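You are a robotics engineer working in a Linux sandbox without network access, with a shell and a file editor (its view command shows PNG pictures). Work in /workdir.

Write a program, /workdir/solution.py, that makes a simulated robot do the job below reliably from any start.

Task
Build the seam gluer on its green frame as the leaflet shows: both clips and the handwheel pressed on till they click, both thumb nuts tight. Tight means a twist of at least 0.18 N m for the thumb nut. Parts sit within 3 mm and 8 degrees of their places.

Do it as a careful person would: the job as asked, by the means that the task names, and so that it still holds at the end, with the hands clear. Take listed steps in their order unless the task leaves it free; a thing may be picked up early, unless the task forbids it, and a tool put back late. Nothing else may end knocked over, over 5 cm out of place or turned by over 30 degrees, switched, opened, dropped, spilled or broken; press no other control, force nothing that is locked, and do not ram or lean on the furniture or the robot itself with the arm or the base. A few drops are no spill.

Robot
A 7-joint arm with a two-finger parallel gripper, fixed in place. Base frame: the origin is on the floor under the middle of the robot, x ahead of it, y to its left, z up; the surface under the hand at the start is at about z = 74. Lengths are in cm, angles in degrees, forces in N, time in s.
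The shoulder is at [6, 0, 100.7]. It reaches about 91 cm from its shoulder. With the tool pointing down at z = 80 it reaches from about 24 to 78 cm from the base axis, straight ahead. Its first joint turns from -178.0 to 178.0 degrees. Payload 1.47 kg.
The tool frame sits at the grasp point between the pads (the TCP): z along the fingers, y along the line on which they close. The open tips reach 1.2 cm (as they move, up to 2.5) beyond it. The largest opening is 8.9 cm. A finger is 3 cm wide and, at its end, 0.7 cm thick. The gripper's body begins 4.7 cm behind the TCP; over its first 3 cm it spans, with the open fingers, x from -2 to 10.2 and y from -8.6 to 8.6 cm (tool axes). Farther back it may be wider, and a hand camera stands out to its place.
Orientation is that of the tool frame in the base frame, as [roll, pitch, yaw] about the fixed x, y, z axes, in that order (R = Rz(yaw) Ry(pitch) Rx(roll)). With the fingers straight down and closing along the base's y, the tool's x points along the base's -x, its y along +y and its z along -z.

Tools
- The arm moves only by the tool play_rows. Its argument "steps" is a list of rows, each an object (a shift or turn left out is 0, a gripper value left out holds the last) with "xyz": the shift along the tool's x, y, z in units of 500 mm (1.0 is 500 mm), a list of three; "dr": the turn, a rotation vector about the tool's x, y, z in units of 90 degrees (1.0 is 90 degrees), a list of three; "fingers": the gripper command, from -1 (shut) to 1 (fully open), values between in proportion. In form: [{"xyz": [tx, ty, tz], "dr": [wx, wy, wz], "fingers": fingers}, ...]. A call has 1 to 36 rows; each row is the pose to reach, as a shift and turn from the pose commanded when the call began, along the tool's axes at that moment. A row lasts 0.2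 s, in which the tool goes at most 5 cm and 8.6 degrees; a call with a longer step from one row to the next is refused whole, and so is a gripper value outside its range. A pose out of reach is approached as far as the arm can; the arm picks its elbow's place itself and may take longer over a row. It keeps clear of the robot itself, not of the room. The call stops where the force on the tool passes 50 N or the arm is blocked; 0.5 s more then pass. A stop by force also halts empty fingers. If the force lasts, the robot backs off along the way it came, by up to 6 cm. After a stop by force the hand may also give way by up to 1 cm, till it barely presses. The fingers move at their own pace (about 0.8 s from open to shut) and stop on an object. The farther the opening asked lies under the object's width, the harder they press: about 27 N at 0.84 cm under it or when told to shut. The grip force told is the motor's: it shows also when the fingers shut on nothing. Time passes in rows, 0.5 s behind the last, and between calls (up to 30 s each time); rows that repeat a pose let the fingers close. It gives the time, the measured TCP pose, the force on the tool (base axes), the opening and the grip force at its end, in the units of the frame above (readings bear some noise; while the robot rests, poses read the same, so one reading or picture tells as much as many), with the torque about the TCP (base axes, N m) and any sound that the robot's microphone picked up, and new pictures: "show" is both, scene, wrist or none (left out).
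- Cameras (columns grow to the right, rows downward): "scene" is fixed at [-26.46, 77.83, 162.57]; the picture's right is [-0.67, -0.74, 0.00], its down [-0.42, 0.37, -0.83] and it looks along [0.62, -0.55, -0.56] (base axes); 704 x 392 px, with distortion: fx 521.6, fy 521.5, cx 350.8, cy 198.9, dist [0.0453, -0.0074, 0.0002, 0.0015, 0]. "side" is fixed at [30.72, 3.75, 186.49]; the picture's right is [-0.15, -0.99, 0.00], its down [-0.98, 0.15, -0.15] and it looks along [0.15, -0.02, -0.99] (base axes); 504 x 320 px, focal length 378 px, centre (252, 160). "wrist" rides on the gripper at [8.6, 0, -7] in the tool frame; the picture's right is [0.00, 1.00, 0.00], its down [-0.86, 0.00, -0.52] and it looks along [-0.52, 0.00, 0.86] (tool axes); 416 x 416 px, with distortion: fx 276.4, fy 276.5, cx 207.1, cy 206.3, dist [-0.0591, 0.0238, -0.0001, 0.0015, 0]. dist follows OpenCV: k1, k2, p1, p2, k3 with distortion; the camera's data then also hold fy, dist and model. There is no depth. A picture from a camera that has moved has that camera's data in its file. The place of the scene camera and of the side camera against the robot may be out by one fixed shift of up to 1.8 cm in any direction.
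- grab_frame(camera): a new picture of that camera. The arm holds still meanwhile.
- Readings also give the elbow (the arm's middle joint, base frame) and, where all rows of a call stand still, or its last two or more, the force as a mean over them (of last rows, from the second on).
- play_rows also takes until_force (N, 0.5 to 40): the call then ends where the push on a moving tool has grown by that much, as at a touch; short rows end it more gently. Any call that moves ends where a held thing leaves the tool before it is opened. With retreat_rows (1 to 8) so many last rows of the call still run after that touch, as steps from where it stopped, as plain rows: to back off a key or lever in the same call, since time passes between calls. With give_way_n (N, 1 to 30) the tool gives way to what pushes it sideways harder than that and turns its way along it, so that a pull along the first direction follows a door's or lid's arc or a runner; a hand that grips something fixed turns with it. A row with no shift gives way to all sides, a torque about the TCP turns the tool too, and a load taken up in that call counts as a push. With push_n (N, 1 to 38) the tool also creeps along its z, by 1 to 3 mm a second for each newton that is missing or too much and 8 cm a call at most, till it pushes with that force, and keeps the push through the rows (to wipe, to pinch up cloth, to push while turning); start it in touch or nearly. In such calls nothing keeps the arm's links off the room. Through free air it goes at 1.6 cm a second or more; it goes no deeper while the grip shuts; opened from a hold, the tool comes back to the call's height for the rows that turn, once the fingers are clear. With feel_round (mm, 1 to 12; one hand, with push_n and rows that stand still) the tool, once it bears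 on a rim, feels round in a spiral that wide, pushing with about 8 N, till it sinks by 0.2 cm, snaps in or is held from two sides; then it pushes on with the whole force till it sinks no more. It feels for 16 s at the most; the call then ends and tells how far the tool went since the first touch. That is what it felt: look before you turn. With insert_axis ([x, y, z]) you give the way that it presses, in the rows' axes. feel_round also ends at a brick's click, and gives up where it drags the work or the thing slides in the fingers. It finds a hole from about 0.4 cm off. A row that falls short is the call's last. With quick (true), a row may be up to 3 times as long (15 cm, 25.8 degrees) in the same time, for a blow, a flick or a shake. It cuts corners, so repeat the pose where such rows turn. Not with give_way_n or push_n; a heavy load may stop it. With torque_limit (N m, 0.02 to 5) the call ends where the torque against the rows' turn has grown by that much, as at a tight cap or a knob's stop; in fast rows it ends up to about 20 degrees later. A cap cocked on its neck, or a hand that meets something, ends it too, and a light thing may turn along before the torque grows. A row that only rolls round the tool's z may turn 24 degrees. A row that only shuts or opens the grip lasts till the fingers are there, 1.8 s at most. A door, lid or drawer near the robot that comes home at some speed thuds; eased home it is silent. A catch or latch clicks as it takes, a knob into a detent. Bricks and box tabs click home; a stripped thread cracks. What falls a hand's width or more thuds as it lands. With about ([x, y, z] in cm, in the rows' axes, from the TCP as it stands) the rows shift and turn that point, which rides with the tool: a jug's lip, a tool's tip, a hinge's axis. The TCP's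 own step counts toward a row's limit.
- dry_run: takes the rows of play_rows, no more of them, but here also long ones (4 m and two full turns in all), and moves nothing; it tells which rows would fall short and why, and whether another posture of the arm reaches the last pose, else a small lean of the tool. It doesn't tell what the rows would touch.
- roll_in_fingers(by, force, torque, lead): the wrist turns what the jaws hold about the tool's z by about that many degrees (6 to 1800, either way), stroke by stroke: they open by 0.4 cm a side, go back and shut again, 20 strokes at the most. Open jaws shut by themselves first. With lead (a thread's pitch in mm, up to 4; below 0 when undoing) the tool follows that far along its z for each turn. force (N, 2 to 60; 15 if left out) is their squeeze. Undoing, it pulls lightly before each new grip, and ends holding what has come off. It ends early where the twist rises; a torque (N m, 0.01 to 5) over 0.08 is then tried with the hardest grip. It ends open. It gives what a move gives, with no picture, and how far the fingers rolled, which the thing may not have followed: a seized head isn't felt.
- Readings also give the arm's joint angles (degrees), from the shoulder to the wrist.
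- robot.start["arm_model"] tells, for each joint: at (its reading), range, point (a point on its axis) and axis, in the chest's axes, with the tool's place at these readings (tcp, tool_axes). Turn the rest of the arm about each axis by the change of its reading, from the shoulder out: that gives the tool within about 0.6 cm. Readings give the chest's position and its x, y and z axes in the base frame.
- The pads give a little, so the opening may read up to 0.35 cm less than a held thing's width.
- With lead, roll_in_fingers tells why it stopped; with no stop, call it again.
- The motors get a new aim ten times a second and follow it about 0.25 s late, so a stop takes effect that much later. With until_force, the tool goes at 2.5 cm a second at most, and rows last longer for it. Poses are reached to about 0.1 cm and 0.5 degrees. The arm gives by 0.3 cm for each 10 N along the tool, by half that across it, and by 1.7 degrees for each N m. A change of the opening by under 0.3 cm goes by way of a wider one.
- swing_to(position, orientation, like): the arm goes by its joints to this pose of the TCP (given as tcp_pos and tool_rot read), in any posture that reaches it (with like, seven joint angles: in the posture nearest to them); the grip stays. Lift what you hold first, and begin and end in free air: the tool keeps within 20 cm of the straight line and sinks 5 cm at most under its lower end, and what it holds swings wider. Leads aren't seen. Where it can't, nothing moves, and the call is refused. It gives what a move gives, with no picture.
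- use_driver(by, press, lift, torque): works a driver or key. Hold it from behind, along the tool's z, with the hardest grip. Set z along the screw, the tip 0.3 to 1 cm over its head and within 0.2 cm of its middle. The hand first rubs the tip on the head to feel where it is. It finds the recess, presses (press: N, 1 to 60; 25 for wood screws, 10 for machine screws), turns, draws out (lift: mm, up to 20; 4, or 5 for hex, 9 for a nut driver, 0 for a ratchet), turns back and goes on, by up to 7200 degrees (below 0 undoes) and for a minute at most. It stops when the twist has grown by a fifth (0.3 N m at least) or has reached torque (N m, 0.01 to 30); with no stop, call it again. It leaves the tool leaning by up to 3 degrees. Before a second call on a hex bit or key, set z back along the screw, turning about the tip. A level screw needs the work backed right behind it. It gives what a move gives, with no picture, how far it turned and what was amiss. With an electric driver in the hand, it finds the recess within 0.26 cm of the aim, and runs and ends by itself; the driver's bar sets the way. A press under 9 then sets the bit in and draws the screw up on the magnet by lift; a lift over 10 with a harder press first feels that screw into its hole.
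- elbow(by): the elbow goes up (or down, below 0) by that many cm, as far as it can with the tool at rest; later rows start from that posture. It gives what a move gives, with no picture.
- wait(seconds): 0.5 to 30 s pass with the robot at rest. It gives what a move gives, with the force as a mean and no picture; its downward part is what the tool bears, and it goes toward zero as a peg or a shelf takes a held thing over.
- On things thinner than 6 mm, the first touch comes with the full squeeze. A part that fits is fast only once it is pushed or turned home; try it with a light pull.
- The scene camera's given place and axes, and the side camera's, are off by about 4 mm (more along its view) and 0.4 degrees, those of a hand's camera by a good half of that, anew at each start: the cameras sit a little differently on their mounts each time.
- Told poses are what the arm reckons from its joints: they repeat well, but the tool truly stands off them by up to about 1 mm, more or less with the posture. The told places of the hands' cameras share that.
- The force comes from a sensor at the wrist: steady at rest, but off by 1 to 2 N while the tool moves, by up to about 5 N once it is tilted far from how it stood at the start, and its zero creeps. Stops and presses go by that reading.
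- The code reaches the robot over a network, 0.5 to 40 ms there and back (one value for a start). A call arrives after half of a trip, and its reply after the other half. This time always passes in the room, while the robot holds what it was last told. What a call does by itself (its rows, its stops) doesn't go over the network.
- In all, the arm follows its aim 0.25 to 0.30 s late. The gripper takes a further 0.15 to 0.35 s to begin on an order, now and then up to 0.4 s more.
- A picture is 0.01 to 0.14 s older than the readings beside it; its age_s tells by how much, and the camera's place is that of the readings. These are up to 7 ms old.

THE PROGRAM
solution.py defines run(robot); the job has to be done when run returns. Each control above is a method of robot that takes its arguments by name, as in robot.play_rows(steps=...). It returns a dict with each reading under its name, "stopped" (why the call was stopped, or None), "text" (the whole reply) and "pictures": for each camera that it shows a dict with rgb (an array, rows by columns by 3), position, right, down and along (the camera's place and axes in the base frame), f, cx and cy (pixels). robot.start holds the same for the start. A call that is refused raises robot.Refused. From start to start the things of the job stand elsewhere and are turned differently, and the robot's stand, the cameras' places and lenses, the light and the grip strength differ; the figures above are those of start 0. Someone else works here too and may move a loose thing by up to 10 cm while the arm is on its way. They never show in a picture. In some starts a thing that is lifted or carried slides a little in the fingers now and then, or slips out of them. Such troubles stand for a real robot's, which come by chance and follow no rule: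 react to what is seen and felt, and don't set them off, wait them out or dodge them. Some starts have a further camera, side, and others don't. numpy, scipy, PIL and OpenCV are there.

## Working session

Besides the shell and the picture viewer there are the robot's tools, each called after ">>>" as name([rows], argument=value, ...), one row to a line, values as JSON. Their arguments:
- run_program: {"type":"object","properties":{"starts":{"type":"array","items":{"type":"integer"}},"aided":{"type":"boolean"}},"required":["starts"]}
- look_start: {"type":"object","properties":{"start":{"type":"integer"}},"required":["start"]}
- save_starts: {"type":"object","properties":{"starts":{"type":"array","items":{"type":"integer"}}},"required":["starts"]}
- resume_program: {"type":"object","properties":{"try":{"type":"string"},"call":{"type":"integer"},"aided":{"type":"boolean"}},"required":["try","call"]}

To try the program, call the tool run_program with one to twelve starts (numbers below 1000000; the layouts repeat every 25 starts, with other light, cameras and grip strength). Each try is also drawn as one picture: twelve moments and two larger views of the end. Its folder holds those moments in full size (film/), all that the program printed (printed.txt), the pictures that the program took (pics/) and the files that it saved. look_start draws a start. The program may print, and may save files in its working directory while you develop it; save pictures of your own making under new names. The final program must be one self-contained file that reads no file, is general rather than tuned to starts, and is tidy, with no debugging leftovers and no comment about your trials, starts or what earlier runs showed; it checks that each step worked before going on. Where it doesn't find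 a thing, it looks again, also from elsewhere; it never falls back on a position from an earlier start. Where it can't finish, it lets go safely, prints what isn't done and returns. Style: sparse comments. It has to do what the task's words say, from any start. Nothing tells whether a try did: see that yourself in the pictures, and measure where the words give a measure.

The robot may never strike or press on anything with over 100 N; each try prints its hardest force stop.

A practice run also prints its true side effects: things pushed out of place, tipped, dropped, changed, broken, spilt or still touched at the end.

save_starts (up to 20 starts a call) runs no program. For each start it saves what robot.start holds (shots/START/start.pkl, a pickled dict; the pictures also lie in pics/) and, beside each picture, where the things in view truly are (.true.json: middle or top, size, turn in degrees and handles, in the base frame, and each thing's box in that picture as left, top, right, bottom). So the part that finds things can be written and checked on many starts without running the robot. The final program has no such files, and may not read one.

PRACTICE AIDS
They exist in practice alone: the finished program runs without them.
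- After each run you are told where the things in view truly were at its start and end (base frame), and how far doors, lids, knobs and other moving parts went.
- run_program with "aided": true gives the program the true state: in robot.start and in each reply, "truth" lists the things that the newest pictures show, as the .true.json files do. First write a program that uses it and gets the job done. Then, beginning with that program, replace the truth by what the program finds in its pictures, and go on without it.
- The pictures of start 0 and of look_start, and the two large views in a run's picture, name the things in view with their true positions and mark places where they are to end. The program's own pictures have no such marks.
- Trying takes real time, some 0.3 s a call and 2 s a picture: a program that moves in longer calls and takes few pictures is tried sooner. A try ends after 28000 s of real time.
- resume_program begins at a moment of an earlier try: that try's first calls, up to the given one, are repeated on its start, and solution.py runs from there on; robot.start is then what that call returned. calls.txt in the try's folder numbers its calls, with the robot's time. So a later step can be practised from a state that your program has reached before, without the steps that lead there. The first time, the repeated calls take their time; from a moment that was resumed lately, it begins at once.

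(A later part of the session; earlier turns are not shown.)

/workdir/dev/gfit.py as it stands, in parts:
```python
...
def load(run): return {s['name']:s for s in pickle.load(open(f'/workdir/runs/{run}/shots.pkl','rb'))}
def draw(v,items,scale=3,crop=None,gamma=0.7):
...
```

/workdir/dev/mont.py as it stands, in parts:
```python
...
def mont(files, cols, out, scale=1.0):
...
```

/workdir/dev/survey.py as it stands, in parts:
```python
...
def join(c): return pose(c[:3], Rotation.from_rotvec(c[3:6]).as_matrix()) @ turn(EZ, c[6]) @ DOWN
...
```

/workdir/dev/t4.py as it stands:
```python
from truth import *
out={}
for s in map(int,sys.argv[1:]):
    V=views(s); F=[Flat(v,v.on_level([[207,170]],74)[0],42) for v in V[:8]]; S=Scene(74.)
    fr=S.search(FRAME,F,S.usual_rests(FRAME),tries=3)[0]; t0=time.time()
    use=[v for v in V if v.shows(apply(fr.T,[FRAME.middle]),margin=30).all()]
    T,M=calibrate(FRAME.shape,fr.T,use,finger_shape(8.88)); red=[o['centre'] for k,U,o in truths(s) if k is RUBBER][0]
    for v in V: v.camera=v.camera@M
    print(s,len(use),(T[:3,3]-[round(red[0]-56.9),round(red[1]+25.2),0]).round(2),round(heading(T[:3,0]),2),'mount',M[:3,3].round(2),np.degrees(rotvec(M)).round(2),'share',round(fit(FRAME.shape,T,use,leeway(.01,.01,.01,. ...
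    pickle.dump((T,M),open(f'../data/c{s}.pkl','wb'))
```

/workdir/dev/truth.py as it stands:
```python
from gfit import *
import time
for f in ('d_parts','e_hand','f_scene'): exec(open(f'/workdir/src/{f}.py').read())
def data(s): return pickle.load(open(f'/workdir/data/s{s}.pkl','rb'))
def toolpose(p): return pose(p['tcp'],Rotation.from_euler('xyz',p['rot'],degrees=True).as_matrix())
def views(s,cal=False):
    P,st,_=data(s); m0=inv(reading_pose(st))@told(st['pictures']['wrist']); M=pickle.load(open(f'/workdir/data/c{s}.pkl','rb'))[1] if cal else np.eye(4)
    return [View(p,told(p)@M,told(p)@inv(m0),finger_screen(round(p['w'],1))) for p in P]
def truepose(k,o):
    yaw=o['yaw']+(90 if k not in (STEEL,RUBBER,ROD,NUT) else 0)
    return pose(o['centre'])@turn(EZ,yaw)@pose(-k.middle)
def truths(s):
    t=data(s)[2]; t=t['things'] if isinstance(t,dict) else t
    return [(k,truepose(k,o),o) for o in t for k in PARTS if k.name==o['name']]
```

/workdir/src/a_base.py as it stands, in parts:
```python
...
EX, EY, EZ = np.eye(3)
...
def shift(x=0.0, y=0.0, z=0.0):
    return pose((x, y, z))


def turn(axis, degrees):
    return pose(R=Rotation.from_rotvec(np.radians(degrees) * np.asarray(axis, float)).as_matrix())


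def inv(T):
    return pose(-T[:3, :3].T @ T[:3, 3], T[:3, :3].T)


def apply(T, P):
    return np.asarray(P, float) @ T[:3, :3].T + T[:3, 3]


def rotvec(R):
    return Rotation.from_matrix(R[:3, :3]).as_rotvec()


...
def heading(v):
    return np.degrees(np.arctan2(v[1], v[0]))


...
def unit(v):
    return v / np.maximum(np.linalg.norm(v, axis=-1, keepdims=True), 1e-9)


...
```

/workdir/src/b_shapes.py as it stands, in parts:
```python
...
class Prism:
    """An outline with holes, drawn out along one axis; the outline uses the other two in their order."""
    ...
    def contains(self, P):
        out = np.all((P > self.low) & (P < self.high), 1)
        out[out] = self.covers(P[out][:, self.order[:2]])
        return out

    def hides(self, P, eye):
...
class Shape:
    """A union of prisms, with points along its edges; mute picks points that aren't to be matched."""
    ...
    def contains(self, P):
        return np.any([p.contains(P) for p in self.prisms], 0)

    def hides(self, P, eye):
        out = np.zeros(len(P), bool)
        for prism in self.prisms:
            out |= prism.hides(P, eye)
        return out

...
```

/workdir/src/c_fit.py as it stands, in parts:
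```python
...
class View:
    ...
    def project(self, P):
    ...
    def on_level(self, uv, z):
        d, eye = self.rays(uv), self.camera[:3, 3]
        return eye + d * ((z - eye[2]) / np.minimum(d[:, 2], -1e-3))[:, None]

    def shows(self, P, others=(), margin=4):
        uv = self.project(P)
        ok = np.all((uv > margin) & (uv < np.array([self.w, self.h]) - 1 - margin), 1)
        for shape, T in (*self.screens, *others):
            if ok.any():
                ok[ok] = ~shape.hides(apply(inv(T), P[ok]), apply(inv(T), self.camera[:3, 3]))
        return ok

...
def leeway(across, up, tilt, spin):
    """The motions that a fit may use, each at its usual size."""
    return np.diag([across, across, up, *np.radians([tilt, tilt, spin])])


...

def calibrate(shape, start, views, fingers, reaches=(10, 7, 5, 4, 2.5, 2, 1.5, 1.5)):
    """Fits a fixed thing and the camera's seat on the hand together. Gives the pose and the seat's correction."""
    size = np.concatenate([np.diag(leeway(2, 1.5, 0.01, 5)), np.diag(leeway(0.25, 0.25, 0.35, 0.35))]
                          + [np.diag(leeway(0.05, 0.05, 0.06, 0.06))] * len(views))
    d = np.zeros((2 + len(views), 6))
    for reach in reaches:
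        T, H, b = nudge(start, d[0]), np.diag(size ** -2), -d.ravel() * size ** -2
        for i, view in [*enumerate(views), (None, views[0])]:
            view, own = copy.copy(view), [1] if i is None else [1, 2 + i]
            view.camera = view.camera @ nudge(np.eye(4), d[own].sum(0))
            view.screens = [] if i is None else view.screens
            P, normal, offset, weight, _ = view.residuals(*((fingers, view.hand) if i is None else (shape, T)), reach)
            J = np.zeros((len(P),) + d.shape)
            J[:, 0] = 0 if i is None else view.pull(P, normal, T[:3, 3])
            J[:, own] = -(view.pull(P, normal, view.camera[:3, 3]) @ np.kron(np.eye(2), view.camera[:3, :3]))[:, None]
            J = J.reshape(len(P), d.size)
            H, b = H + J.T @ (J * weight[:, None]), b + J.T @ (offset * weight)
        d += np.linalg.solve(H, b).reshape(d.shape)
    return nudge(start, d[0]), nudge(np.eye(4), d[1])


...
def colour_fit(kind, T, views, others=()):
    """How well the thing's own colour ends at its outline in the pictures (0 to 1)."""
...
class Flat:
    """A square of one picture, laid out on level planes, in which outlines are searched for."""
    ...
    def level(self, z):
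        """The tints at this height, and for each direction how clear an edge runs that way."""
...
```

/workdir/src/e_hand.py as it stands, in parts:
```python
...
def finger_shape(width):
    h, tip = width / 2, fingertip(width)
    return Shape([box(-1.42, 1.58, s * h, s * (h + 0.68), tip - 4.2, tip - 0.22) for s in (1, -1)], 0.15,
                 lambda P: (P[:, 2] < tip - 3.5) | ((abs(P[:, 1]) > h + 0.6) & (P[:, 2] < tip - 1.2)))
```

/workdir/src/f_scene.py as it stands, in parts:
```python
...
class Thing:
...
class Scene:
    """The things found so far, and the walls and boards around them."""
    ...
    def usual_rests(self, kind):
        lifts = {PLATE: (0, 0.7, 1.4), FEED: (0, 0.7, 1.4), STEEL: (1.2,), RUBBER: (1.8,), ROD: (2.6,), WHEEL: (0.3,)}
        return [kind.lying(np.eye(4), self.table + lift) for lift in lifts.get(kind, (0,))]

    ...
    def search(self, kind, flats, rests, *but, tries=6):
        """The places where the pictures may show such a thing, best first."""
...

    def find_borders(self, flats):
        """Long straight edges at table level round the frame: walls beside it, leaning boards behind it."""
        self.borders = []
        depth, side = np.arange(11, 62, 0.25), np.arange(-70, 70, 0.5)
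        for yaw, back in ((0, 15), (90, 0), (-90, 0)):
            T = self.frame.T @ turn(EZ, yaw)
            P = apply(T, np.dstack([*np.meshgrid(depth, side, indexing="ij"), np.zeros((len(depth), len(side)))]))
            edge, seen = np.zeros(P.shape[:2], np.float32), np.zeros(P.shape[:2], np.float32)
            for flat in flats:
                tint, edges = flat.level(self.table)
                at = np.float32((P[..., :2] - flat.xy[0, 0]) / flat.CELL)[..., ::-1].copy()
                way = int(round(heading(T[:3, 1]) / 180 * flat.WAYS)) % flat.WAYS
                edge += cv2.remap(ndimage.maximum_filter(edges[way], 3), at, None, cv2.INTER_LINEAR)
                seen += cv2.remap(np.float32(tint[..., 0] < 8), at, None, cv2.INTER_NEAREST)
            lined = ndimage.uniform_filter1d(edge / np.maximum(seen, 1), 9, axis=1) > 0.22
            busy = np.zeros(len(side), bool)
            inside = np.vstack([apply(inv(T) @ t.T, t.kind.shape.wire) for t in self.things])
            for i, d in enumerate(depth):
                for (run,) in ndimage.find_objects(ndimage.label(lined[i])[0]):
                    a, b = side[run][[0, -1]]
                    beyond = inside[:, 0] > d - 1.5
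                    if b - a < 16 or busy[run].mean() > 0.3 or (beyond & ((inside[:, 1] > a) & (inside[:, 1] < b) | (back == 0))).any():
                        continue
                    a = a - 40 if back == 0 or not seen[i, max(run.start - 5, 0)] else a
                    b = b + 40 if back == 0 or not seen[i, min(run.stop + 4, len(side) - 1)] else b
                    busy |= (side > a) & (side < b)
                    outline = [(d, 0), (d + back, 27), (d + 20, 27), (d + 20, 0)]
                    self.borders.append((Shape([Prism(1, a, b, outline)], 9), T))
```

View /workdir/out/m1.png

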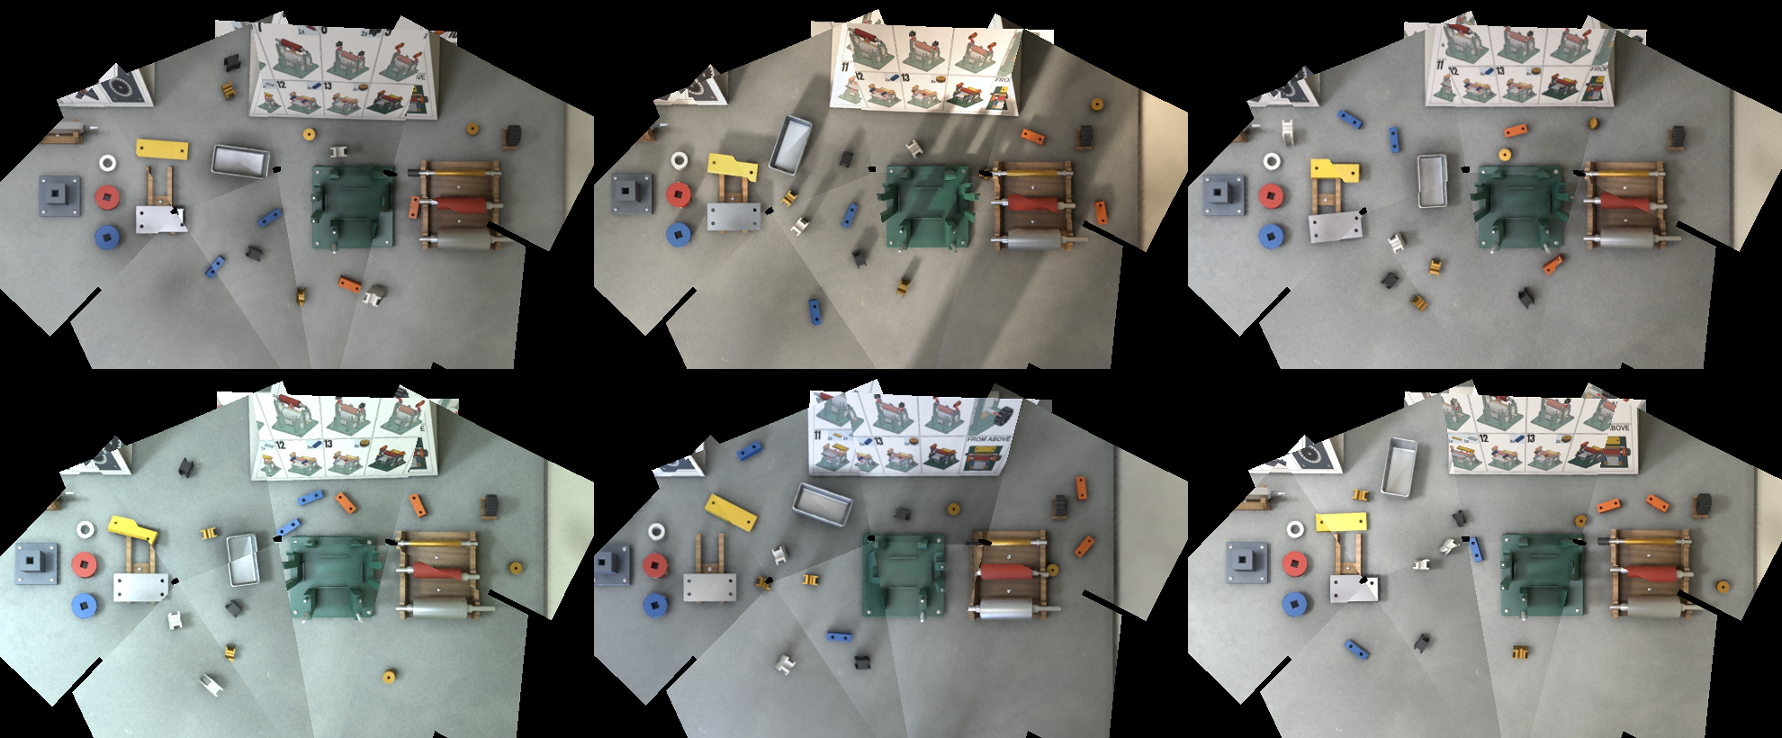

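View /workdir/out/m2.png

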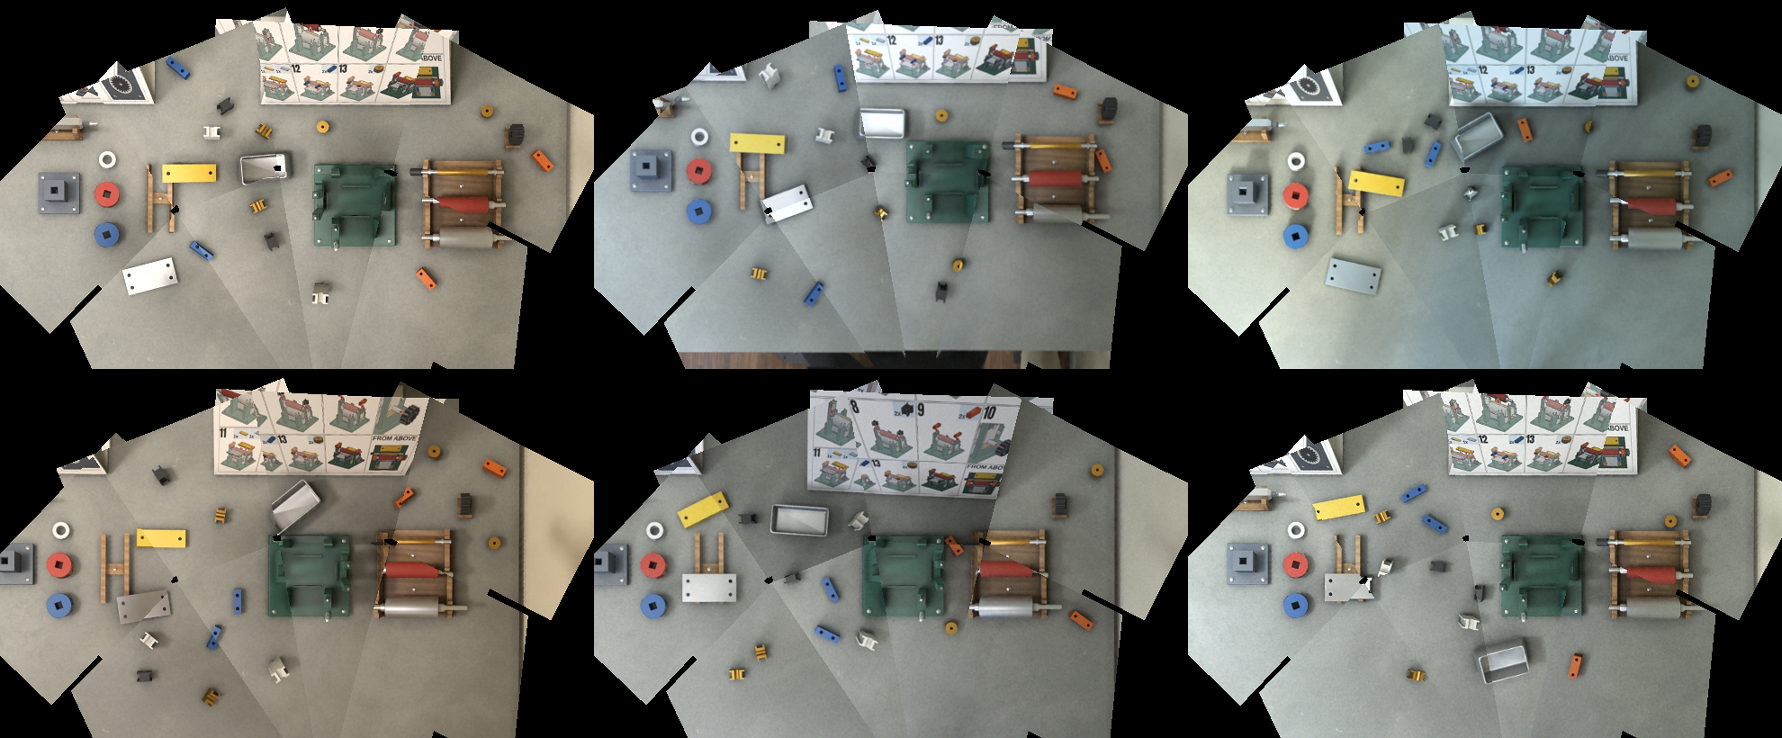

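```bash
cd /workdir/dev; export OMP_NUM_THREADS=1; cat > t4b.py <<'E'
from truth import *
for s in map(int,sys.argv[1:]):
    V=views(s); T0,M0=pickle.load(open(f'../data/c{s}.pkl','rb'))
    red=[o['centre'] for k,U,o in truths(s) if k is RUBBER][0]; off=np.array([round(red[0]-56.9),round(red[1]+25.2),0])
    T0=shift(*(np.array([57.03,-1.7,74])+off+[.3,-.3,0]))@turn(EZ,.7)
    for name,use,reaches in (('all',[v for v in V if v.shows(apply(T0,[FRAME.middle]),margin=30).all()],(10,7,5,4,2.5,2,1.5,1.5)),
                     ('near',V[8:],(10,7,5,4,2.5,2,1.5,1.5)),('long',[v for v in V if v.shows(apply(T0,[FRAME.middle]),margin=30).all()],(10,7,5,5,4,4,3,3,2.5,2.5,2.5,2.5,2,2,2,1.5,1.5,1.5))):
        T,M=calibrate(FRAME.shape,T0,use,finger_shape(8.88),reaches)
        U=[copy.copy(v) for v in V[8:]]
        for v in U: v.camera=v.camera@M
        sh=np.mean([fit(FRAME.shape,T,[v],leeway(.05,.05,.06,.06),reaches=(2.5,2,1.5,1.5))[1] for v in U])
        print(s,name,len(use),(T[:3,3]-off).round(2),round(heading(T[:3,0]),2),'mount',M[:3,3].round(2),np.degrees(rotvec(M)).round(2),'share',round(sh,3),flush=True)
E
python t4b.py 0 1 2 3 4 5 > o1 & python t4b.py 6 7 8 9 10 11 > o2; wait; cat o1 o2
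```

```text
0 all 9 [57.   -1.68 73.94] -0.02 mount [ 0.06 -0.12 -0.22] [-0.16  0.33 -0.12] share 0.617
0 near 6 [56.99 -1.67 73.93] -0.01 mount [ 0.05 -0.09 -0.19] [-0.11  0.34 -0.12] share 0.617
0 long 9 [57.   -1.68 73.94] -0.02 mount [ 0.06 -0.12 -0.22] [-0.16  0.33 -0.12] share 0.617
1 all 8 [56.94 -1.86 73.82] -0.22 mount [-0.05  0.14 -0.09] [-0.09 -0.2   0.22] share 0.67
1 near 6 [56.96 -1.84 73.83] -0.31 mount [-0.04  0.14 -0.08] [-0.06 -0.25  0.29] share 0.669
1 long 8 [56.95 -1.85 73.84] -0.2 mount [-0.07  0.13 -0.11] [-0.09 -0.18  0.2 ] share 0.67
2 all 8 [57.02 -1.64 73.94] 0.03 mount [-0.07 -0.02 -0.06] [-0.06  0.04  0.08] share 0.604
2 near 6 [57.01 -1.63 73.94] 0.04 mount [-0.08 -0.01 -0.05] [-0.05  0.06  0.08] share 0.604
2 long 8 [57.02 -1.64 73.94] 0.03 mount [-0.07 -0.02 -0.06] [-0.06  0.04  0.08] share 0.604
3 all 8 [56.99 -1.71 74.15] -0.12 mount [-0.1  -0.04  0.32] [ 0.07  0.03 -0.03] share 0.681
3 near 6 [56.98 -1.68 74.4 ] -0.11 mount [-0.11  0.09  0.13] [ 0.1   0.04 -0.05] share 0.681
3 long 8 [57.02 -1.72 73.97] -0.09 mount [-0.11 -0.15  0.5 ] [ 0.08  0.05 -0.07] share 0.681
4 all 9 [57.05 -1.85 73.9 ] -0.06 mount [ 0.26  0.05 -0.46] [-0.04 -0.27  0.13] share 0.553
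4 near 6 [57.09 -1.86 73.75] 0.17 mount [ 0.21 -0.06 -0.32] [-0.05 -0.15 -0.06] share 0.554
4 long 9 [57.03 -1.84 73.87] -0.03 mount [ 0.27  0.05 -0.46] [-0.04 -0.28  0.1 ] share 0.553
5 all 9 [57.03 -1.74 73.98] -0.06 mount [-0.01  0.2  -0.07] [-0.06  0.01 -0.13] share 0.681
5 near 6 [57.01 -1.74 73.96] -0.07 mount [-0.01  0.22 -0.05] [-0.03  0.02 -0.12] share 0.68
5 long 9 [57.03 -1.74 73.97] -0.06 mount [-0.01  0.2  -0.07] [-0.05  0.01 -0.13] share 0.68
6 all 9 [57.   -1.74 73.94] -0.12 mount [0.02 0.27 0.02] [-0.19 -0.05 -0.09] share 0.706
6 near 6 [56.96 -1.74 73.93] -0.04 mount [-0.01  0.26  0.03] [-0.21  0.01 -0.17] share 0.707
6 long 9 [57.   -1.74 73.94] -0.12 mount [0.02 0.27 0.02] [-0.19 -0.05 -0.09] share 0.706
7 all 7 [57.07 -1.7  74.11] 0.07 mount [ 0.12  0.27 -0.02] [-0.24  0.22 -0.24] share 0.597
7 near 6 [57.08 -1.7  74.09] 0.1 mount [ 0.11  0.26 -0.01] [-0.23  0.24 -0.27] share 0.596
7 long 7 [57.07 -1.7  74.12] 0.05 mount [ 0.12  0.27 -0.02] [-0.24  0.21 -0.23] share 0.597
8 all 9 [57.02 -1.72 73.96] -0.01 mount [-0.09 -0.    0.33] [ 0.09  0.1  -0.17] share 0.577
8 near 6 [56.95 -1.68 74.26] -0.04 mount [-0.12  0.16  0.08] [ 0.09  0.15 -0.11] share 0.577
8 long 9 [57.   -1.71 73.95] -0.05 mount [-0.09  0.02  0.35] [ 0.11  0.09 -0.13] share 0.577
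9 all 9 [57.07 -1.7  74.04] -0.01 mount [-0.08 -0.09 -0.02] [-0.18  0.52 -0.15] share 0.606
9 near 6 [57.07 -1.71 74.06] 0.05 mount [-0.09 -0.09 -0.02] [-0.16  0.55 -0.2 ] share 0.606
9 long 9 [57.07 -1.7  74.04] -0.01 mount [-0.08 -0.09 -0.02] [-0.18  0.52 -0.14] share 0.606
10 all 9 [57.   -1.73 73.99] -0.02 mount [0.17 0.06 0.24] [-0.02 -0.07  0.1 ] share 0.584
10 near 6 [57.02 -1.7  74.08] 0.33 mount [0.09 0.1  0.18] [-0.02  0.06 -0.21] share 0.584
10 long 9 [57.   -1.73 74.  ] -0.02 mount [0.17 0.06 0.24] [-0.02 -0.07  0.1 ] share 0.584
11 all 9 [57.02 -1.75 73.93] -0.06 mount [0.13 0.   0.17] [ 0.01 -0.05 -0.14] share 0.7
11 near 6 [57.   -1.75 73.93] -0.06 mount [ 0.12 -0.    0.17] [-0.02 -0.04 -0.15] share 0.7
11 long 9 [57.02 -1.75 73.93] -0.08 mount [0.13 0.   0.17] [ 0.01 -0.07 -0.13] share 0.701
```

```bash
cd /workdir; python - <<'E'
import re
s=open('src/c_fit.py').read()
s=s.replace("def calibrate(shape, start, views, fingers, reaches=(10, 7, 5, 4, 2.5, 2, 1.5, 1.5)):","def calibrate(shape, start, views, fingers):")
s=s.replace("""    d = np.zeros((2 + len(views), 6))
    for reach in reaches:""","""    d = np.zeros((2 + len(views), 6))
    for reach in np.repeat((10, 7, 5, 4, 3, 2.5, 2, 1.5), 3):""")
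open('src/c_fit.py','w').write(s)
s=open('src/f_scene.py').read()
s=s[:s.index("    def find_borders")]+'''    def find_borders(self, flats):
        """Long straight edges at table level round the frame: leaning boards behind it, walls beside it."""
        self.borders = []
        depth, side = np.arange(13, 62, 0.25), np.arange(-60, 60, 0.5)
        grid = np.dstack([*np.meshgrid(depth, side, indexing="ij"), np.zeros((len(depth), len(side)))])
        for yaw, sweep in ((0, range(-6, 7)), (90, (0,)), (-90, (0,))):
            lines = []
            for T in (self.frame.T @ turn(EZ, yaw + a) for a in sweep):
                edge, seen = self.edge_map(flats, apply(T, grid), heading(T[:3, 1]))
                lined = ndimage.binary_closing(ndimage.uniform_filter1d(edge, 3, axis=1) > 0.4, np.ones((1, 7)))
                for i, run in ndimage.find_objects(ndimage.label(lined, [[0, 0, 0], [1, 1, 1], [0, 0, 0]])[0]):
                    a, b = side[run][[0, -1]]
                    if b - a > 19 and yaw == 0:
                        a, b = a - (1 if seen[i, :run.start][0, -6:].all() else 40), b + (1 if seen[i, run.stop:][0, :6].all() else 40)
                        lines.append((depth[i][0] - edge[i, run].sum() / 20, T, depth[i][0], a, b, 15))
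                    elif b - a > 12 and yaw != 0 and lined[i].sum() > 0.6 * seen[i].sum():
                        lines.append((depth[i][0], T, depth[i][0], -99, 99, 0))
            for _, T, d, a, b, back in sorted(lines, key=lambda line: line[0]):
                if not self.bordered(apply(T, [[d + 3, np.clip(0, a + 5, b - 5), 1]])).any():
                    outline = [(d - 0.5, -1), (d - 0.5 + back, 27 if back else 80), (d + 60, 27), (d + 60, -1)]
                    self.borders.append((Shape([Prism(1, a, b, outline)], 99), T))

    def edge_map(self, flats, P, direction):
        """How clear an edge of that heading runs through each point of the table, and where any picture shows it."""
        edge, seen = np.zeros(P.shape[:2]), np.zeros(P.shape[:2])
        for flat in flats:
            tint, edges = flat.level(self.table)
            at = np.float32((P[..., :2] - flat.xy[0, 0]) / flat.CELL)[..., ::-1].copy()
            edge += cv2.remap(ndimage.maximum_filter(edges[round(direction / 180 * flat.WAYS) % flat.WAYS], 3), at, None, cv2.INTER_LINEAR)
            seen += cv2.remap(np.float32(tint[..., 0] < 8), at, None, cv2.INTER_NEAREST)
        seen *= ~self.bordered(P.reshape(-1, 3)).reshape(seen.shape)
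        return edge * (seen > 0) / np.maximum(seen, 1), seen > 0

    def bordered(self, P):
        return np.any([np.zeros(len(P), bool)] + [shape.contains(apply(inv(T), P)) for shape, T in self.borders], 0)
'''
open('src/f_scene.py','w').write(s)
E
cd dev; export OMP_NUM_THREADS=1
cat > t7.py <<'E'
from truth import *
for s in map(int,sys.argv[1:]):
    V=views(s,True); F=[Flat(v,v.on_level([[207,170]],74)[0],42) for v in V[:8]]; Tf=pickle.load(open(f'../data/c{s}.pkl','rb'))[0]
    S=Scene(Tf[2,3]); S.frame=Thing(FRAME,Tf); S.things=[S.frame]; t0=time.time(); S.find_borders(F)
    print(s,[(round(heading(T[:3,0])),*map(float,sh.low[:2].round(1)),float(round(sh.high[1],1))) for sh,T in S.borders],f'{time.time()-t0:.1f}',flush=True)
E
(python t4.py 0 1 2 3 4 5; python t7.py 0 1 2 3 4 5) > o1 2>&1 & (python t4.py 6 7 8 9 10 11; python t7.py 6 7 8 9 10 11) > o2 2>&1; wait; cat o1 o2
```

```text
0 9 [57.05 -1.6  73.95] -0.12 mount [ 0.1  -0.11 -0.22] [-0.09  0.14 -0.11] share 0.54 3.3s
1 8 [57.14 -1.8  73.8 ] -0.53 mount [ 0.02  0.21 -0.09] [ 0.3  -0.45  0.45] share 0.6 2.8s
2 8 [57.08 -1.6  73.94] -0.08 mount [-0.04  0.   -0.07] [ 0.07 -0.09  0.14] share 0.56 3.0s
3 8 [57.03 -1.71 73.97] -0.11 mount [-0.11 -0.15  0.5 ] [ 0.1   0.03 -0.06] share 0.67 2.9s
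4 9 [57.04 -1.84 73.87] -0.04 mount [ 0.27  0.05 -0.47] [ 0.   -0.27  0.12] share 0.52 3.3s
5 9 [57.02 -1.77 73.98] -0.03 mount [-0.02  0.2  -0.07] [-0.06  0.07 -0.13] share 0.63 3.2s
0 [(-1, 18.0, -19.5, 24.5), (-90, 46.5, -99.0, 99.0)] 0.4
1 [(-3, 19.2, -20.0, 23.5), (-91, 45.8, -99.0, 99.0)] 0.4
2 [(0, 20.8, -22.0, 22.0), (-90, 45.8, -99.0, 99.0)] 0.4
3 [(2, 20.0, -25.5, 18.5), (-90, 45.8, -99.0, 99.0)] 0.5
4 [(0, 20.8, -22.0, 22.0), (-90, 45.8, -99.0, 99.0)] 0.4
5 [(0, 20.8, -22.0, 22.0), (-90, 45.8, -99.0, 99.0)] 0.4
6 9 [57.   -1.79 73.94] -0.08 mount [-0.01  0.27  0.02] [-0.18  0.05 -0.08] share 0.65 3.3s
7 7 [57.17 -1.64 74.11] -0.16 mount [ 0.17  0.32 -0.03] [-0.04  0.03 -0.08] share 0.58 2.5s
8 9 [57.   -1.68 73.95] -0.09 mount [-0.07  0.02  0.35] [ 0.1  -0.   -0.12] share 0.5 3.1s
9 9 [57.01 -1.54 74.03] -0.17 mount [-0.   -0.12 -0.02] [-0.32  0.17 -0.14] share 0.46 3.3s
10 9 [56.97 -1.71 73.99] -0.0 mount [0.17 0.05 0.24] [-0.09 -0.1   0.07] share 0.55 3.3s
11 9 [56.99 -1.8  73.94] -0.01 mount [ 0.11 -0.01  0.17] [-0.05  0.04 -0.15] share 0.63 3.0s
6 [(0, 20.8, -22.0, 22.0), (-90, 46.5, -99.0, 99.0)] 0.4
7 [(0, 20.5, -27.5, 21.5), (-90, 46.5, -99.0, 99.0)] 0.4
8 [(0, 20.8, -22.0, 22.0), (-90, 45.8, -99.0, 99.0)] 0.4
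9 [(0, 20.8, -22.0, 22.0), (-90, 45.8, -99.0, 99.0)] 0.4
10 [(-3, 16.2, -21.0, 23.5), (-90, 45.8, -99.0, 99.0)] 0.4
11 [(0, 20.8, -22.5, 22.0), (-90, 46.0, -99.0, 99.0)] 0.4
```

```bash
cd /workdir/dev; export OMP_NUM_THREADS=1
sed -i 's/T,M=calibrate(FRAME.shape,fr.T,use/T,M=calibrate(FRAME.shape,pose(fr.T[:3,3])@turn(EZ,heading(fr.T[:3,0])),use/' t4.py
cat > t3.py <<'E'
from truth import *
NAME={v:n for n,v in list(globals().items()) if isinstance(v,Kind) and n.isupper()}
for s in map(int,sys.argv[1:]):
    t0=time.time(); V=views(s,True); F=[Flat(v,v.on_level([[207,170]],74)[0],42) for v in V[:8]]; tr=truths(s); line=[]
    Tf=pickle.load(open(f'../data/c{s}.pkl','rb'))[0]
    S=Scene(Tf[2,3]); S.frame=Thing(FRAME,Tf); S.things=[S.frame]; S.find_borders(F)
    for k in (RUBBER,PAN,PLATE,FEED,STEEL,ROD,RACK,REST,CLIP,GUIDE,NUT,TALL,WHEEL,BLOCK,LOW):
        found=S.search(k,F,S.usual_rests(k)); keep=[]
        for t in found:
            if all(np.linalg.norm(t.middle-u.middle)>2 for u in keep): keep.append(t)
        S.things+=keep[:k.count]
        out=[]
        for i,t in enumerate(keep[:k.count+1]):
            e=[np.linalg.norm(t.middle-o['centre']) for kk,U,o in tr if kk is k]; r=apply(inv(Tf),t.middle)
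            out.append(('|' if i==k.count else '')+(f"{t.score*100:.0f}" if (e and min(e)<.5) or i==k.count or k in (CLIP,NUT) and t.score>.4 else f"({r[0]:.0f},{r[1]:.0f}){t.score*100:.0f}"))
        miss=[o['centre'] for kk,U,o in tr if kk is k and min([9]+[np.linalg.norm(t.middle-o['centre']) for t in keep[:k.count]])>.5]
        line.append(f"{NAME[k][:3]} "+' '.join(out)+(f' MISS{miss}' if miss else ''))
    print(s,f'{time.time()-t0:.0f}s','; '.join(line),flush=True)
E
(python t4.py 0 1 2 3 4 5 >/dev/null; python t3.py 0 1 2 3 4 5) > o1 2>&1 & (python t4.py 6 7 8 9 10 11 >/dev/null; python t3.py 6 7 8 9 10 11) > o2 2>&1; wait; cat o1 o2
```

```text
0 13s RUB (-0,-22)30 |26 MISS[[56.9, -30.2, 77.5]]; PAN 69 |46; PLA 88 |11; FEE 81 |47; STE (-37,11)25 |25 MISS[[49.4, -31.3, 77.5]]; ROD 19 |16; RAC (-48,40)16 |7; RES (1,43)81 |8; CLI 85 68 |4; GUI 84 78 |10; NUT 83 77 |47; TAL 59 (25,45)17 |17 MISS[[37.3, -12.2, 75.9]]; WHE (24,52)53 |17; BLO 55 (22,48)17 |9 MISS[[87.5, 20.4, 75.0]]; LOW 73 72 |13
1 13s RUB 61 |6; PAN 73 |38; PLA 83 |28; FEE 83 |31; STE 63 |56; ROD (7,-19)25 |22 MISS[[63.4, -24.1, 77.4]]; RAC (1,-24)24 |5; RES (4,-25)14 |8; CLI 75 75; GUI 80 78 |11; NUT 78 (-18,5)39 |34; TAL (13,3)22 (23,44)15 |12 MISS[[68.9, 1.0, 75.9], [52.0, 26.0, 75.9]]; WHE (4,-19)6 |6; BLO 50 (23,50)18 |6 MISS[[66.2, 16.5, 75.0]]; LOW 76 (1,40)12 |11 MISS[[38.7, 3.7, 74.9]]
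2 14s RUB 45 |7; PAN 77 |33; PLA 76 |9; FEE 77 |34; STE 47 |26; ROD (7,-22)16 |15 MISS[[63.4, -24.1, 77.4]]; RAC (-3,-24)9 |7; RES (4,-22)15 |9; CLI 85 70 |21; GUI 79 73 |11; NUT 82 75 |44; TAL 47 (8,19)15 |8 MISS[[48.7, 25.2, 75.9]]; WHE (24,47)40 |29; BLO 43 (-16,28)7 |6 MISS[[39.8, 27.4, 75.0]]; LOW 71 66 |7
3 14s RUB 58 |7; PAN 78 |43; PLA 69 |8; FEE 87 |33; STE 62 |32; ROD (6,-25)26 |22 MISS[[63.4, -24.1, 77.4]]; RAC (-48,35)20 |9; RES (4,-26)10 |10; CLI 84 82 |4; GUI 84 81 |11; NUT 82 81 |51; TAL 57 (22,-7)20 |9 MISS[[45.7, 33.6, 75.9]]; WHE (14,-35)64 |25; BLO 52 (22,51)17 |9 MISS[[79.5, 30.6, 75.0]]; LOW 82 79 |6
4 14s RUB 64 |6; PAN 69 |42; PLA 85 |8; FEE 84 |24; STE 56 |26; ROD (6,-26)18 |16 MISS[[63.4, -19.1, 77.4]]; RAC (-3,-25)6 |5; RES (1,43)77 |15; CLI 74 64; GUI 79 75 |10; NUT 81 77 |27; TAL 74 (24,45)28 |7 MISS[[36.9, 30.2, 75.9]]; WHE (23,43)16 |15; BLO (-38,17)7 (-38,12)6 |5 MISS[[37.3, 12.7, 75.0], [69.6, 3.6, 75.0]]; LOW 63 62 |10
5 13s RUB 77 |6; PAN 72 |38; PLA 89 |9; FEE 82 |30; STE (-8,-23)52 |27 MISS[[49.4, -31.3, 77.5]]; ROD 19 |16; RAC (2,-24)24 |17; RES (1,43)82 |9; CLI 85 82; GUI 85 81 |13; NUT 84 79 |49; TAL 78 (23,45)17 |15 MISS[[58.2, 20.1, 75.9]]; WHE (22,52)21 |20; BLO 45 44 |21; LOW 76 29 |14
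6 13s RUB 77 |7; PAN 75 |35; PLA 74 |12; FEE 85 |32; STE 45 |28; ROD 20 |16; RAC (2,-24)34 |13; RES (1,43)85 |22; CLI 87 87; GUI 89 88 |13; NUT 86 84 |38; TAL (25,46)19 (22,-5)17 |14 MISS[[37.7, 0.6, 75.9], [71.6, 24.8, 75.9]]; WHE (24,52)40 |27; BLO 60 54 |21; LOW 83 81 |17
7 12s RUB 70 |4; PAN 75 |46; PLA 87 |44; FEE 81 |28; STE 57 |38; ROD (7,-23)17 |11 MISS[[68.4, -29.1, 77.4]]; RAC (-3,-24)27 |6; RES (1,43)76 |63; CLI 84 68; GUI 84 70 |9; NUT 70 62 |27; TAL (-41,-17)25 (22,-21)20 |6 MISS[[71.0, 20.6, 75.9], [83.3, 31.9, 75.9]]; WHE (14,-35)56 |17; BLO 42 28 |21; LOW 72 71 |17
8 13s RUB 77 |7; PAN 82 |26; PLA 74 |35; FEE 79 |30; STE (23,12)40 |33 MISS[[49.4, -31.3, 77.5]]; ROD (7,-26)13 |11 MISS[[63.4, -29.1, 77.4]]; RAC (2,-24)31 |23; RES (0,43)69 |47; CLI 83 68 |12; GUI 76 76 |10; NUT 73 72 |36; TAL 62 55 |12; WHE (-35,20)5 |5; BLO (22,51)17 (-37,20)10 |8 MISS[[74.6, 17.9, 75.0], [69.6, 23.5, 75.0]]; LOW 64 63 |15
9 13s RUB 68 |23; PAN 74 |30; PLA 85 |7; FEE 74 |22; STE 66 |50; ROD (7,-19)20 |20 MISS[[63.4, -19.1, 77.4]]; RAC (-47,30)18 |9; RES (1,43)81 |52; CLI 87 81; GUI 84 77 |11; NUT 76 76 |49; TAL 77 (24,45)33 |6 MISS[[36.5, 10.5, 75.9]]; WHE (20,32)27 |24; BLO 50 (23,47)10 |8 MISS[[77.7, 35.6, 75.0]]; LOW 78 73 |15
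10 13s RUB 70 |21; PAN 71 |41; PLA 74 |8; FEE 85 |25; STE 59 |33; ROD (7,-21)27 |18 MISS[[63.4, -19.1, 77.4]]; RAC (-3,-25)7 |6; RES (1,43)36 |9; CLI 86 71; GUI 82 78 |11; NUT 80 76 |30; TAL 65 47 |34; WHE (12,33)17 |3; BLO 30 (-38,13)9 |7 MISS[[68.6, 37.2, 75.0]]; LOW 79 73 |13
11 13s RUB 81 |7; PAN 77 |44; PLA 83 |30; FEE 79 |36; STE 63 |37; ROD 16 |15; RAC (-3,-24)35 |31; RES (0,43)81 |11; CLI 84 77 |18; GUI 84 81 |12; NUT 83 81 |57; TAL 84 51 |17; WHE (23,52)31 |23; BLO 32 (-4,37)13 |7 MISS[[57.9, 16.4, 75.0]]; LOW 82 81 |20
```

```bash
cd /workdir/dev; export OMP_NUM_THREADS=1
cat > t8.py <<'E'
from truth import *
NAME={v:n for n,v in list(globals().items()) if isinstance(v,Kind) and n.isupper()}
acc={}; crops={}
for s in range(12):
    V=views(s,True); Tf=pickle.load(open(f'../data/c{s}.pkl','rb'))[0]
    items=[(k,T) for k,T,o in truths(s)]+[(WHEEL,Tf@shift(14.3,-34.5,2.44)),(RACK,Tf@shift(0,-23.5,0))]
    for k,T in items:
        if k not in (TALL,BLOCK,WHEEL,ROD,RACK,STEEL,RUBBER,LOW): continue
        if k in (STEEL,ROD,RUBBER): T=T@shift(*k.middle)@shift(y={STEEL:1.1,ROD:-1.07,RUBBER:0}[k])
        others=[(kk.shape,U) for kk,U in items if kk is not k]+[(FRAME.shape,Tf)]
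        vs=[v for v in V[:8] if v.shows(apply(T,[k.middle]),margin=15).all()]
        if not vs: continue
        T,sh=fit(k.shape,T,vs,leeway(.3,.2,.2,3),others)
        for v in vs:
            eye=apply(inv(T),v.camera[:3,3]); P=k.shape.skin; P=P[~k.shape.hides(P+.15*unit(eye-P),eye)]; P=apply(T,P); P=P[v.shows(P,others)]
            if len(P)<10: continue
            t=cv2.remap(v.tint,v.project(P)[None].astype(np.float32),None,cv2.INTER_LINEAR)[0]
            acc.setdefault(k,[]).append(np.r_[np.percentile(t,[25,50,75],axis=0).T.ravel(),sh,colour_fit(k,T,[v],others)])
        crops.setdefault(k,[]).append(draw(vs[0],[(k.shape,T)],3 if k in (TALL,BLOCK,WHEEL,LOW) else 1,60 if k in (TALL,BLOCK,WHEEL,LOW) else 180,1))
for k,a in acc.items():
    a=np.array(a); print(NAME[k],k.colour,len(a))
    for q in (5,50,95): print('  ',q,np.percentile(a,q,axis=0).round(2))
mont(sum([crops[k][:9] for k in (TALL,BLOCK,WHEEL,ROD,RACK)],[]),9,'../out/m.png')
E
python t8.py
```

```text
LOW [-1.2   0.4   0.08  0.36  0.32  0.95] 66
   5 [-1.   -0.77 -0.55  0.1   0.17  0.22  0.25  0.45  0.59  0.65  1.  ]
   50 [-0.82 -0.49 -0.12  0.17  0.23  0.26  0.35  0.53  0.66  0.74  1.  ]
   95 [-0.23 -0.03  0.18  0.22  0.26  0.29  0.48  0.63  0.73  0.83  1.  ]
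TALL [ 0.12  1.2  -0.05  0.1  -0.08  0.12] 66
   5 [-0.53 -0.29  0.03 -0.02 -0.02 -0.   -0.04 -0.02 -0.01  0.67  0.29]
   50 [-0.12  0.03  0.28  0.01  0.02  0.02  0.01  0.02  0.04  0.75  0.76]
   95 [0.27 0.37 0.45 0.02 0.03 0.05 0.03 0.07 0.1  0.87 1.  ]
BLOCK [-2.   -0.35 -0.07  0.07 -0.16  0.05] 67
   5 [-1.41 -1.02 -0.91 -0.04 -0.03 -0.01 -0.09 -0.05 -0.04  0.53  0.08]
   50 [-1.15 -0.76 -0.64 -0.01  0.    0.01 -0.04 -0.03 -0.01  0.72  0.6 ]
   95 [-0.57 -0.47 -0.16  0.01  0.02  0.02 -0.02 -0.01  0.02  0.82  1.  ]
STEEL [-0.5   0.9  -0.08  0.08 -0.14  0.14] 26
   5 [-0.57 -0.31  0.03 -0.02  0.01  0.03 -0.06 -0.01  0.02  0.51  1.  ]
   50 [-0.29 -0.04  0.1   0.01  0.03  0.1  -0.01  0.03  0.07  0.62  1.  ]
   95 [-0.05  0.14  0.36  0.02  0.06  0.16  0.03  0.06  0.12  0.67  1.  ]
RUBBER [-0.8   0.2   0.55  1.2  -0.1   0.25] 18
   5 [-0.76 -0.53 -0.41  0.06  0.67  0.78  0.01  0.06  0.11  0.64  0.91]
   50 [-0.61 -0.4  -0.25  0.11  0.72  0.83  0.05  0.09  0.14  0.7   1.  ]
   95 [-0.44 -0.3  -0.1   0.56  0.75  0.85  0.09  0.12  0.17  0.79  1.  ]
ROD [-0.9   0.4   0.1   0.36  0.42  0.95] 18
   5 [-0.8  -0.53 -0.35 -0.    0.05  0.17 -0.06  0.02  0.42  0.6   0.33]
   50 [-0.34 -0.02  0.15  0.03  0.09  0.23 -0.03  0.08  0.59  0.68  0.61]
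   95 [-0.    0.16  0.33  0.05  0.15  0.3   0.07  0.25  0.78  0.72  0.98]
WHEEL [-2.   -0.35 -0.07  0.07 -0.16  0.05] 12
   5 [-1.03 -0.98 -0.93 -0.02 -0.01  0.01 -0.11 -0.07 -0.03  0.55  0.72]
   50 [-0.97 -0.92 -0.86  0.01  0.02  0.05 -0.05 -0.03 -0.    0.65  0.9 ]
   95 [-0.86 -0.78 -0.7   0.02  0.04  0.07 -0.03 -0.01  0.01  0.71  1.  ]
RACK [-0.9   0.3   0.15  0.42  0.15  0.45] 21
   5 [-0.88 -0.58 -0.49  0.16  0.18  0.21  0.08  0.13  0.19  0.48  0.18]
   50 [-0.72 -0.47 -0.28  0.18  0.21  0.23  0.14  0.19  0.25  0.6   0.95]
   95 [-0.62 -0.33 -0.16  0.23  0.24  0.25  0.26  0.28  0.31  0.73  1.  ]
```

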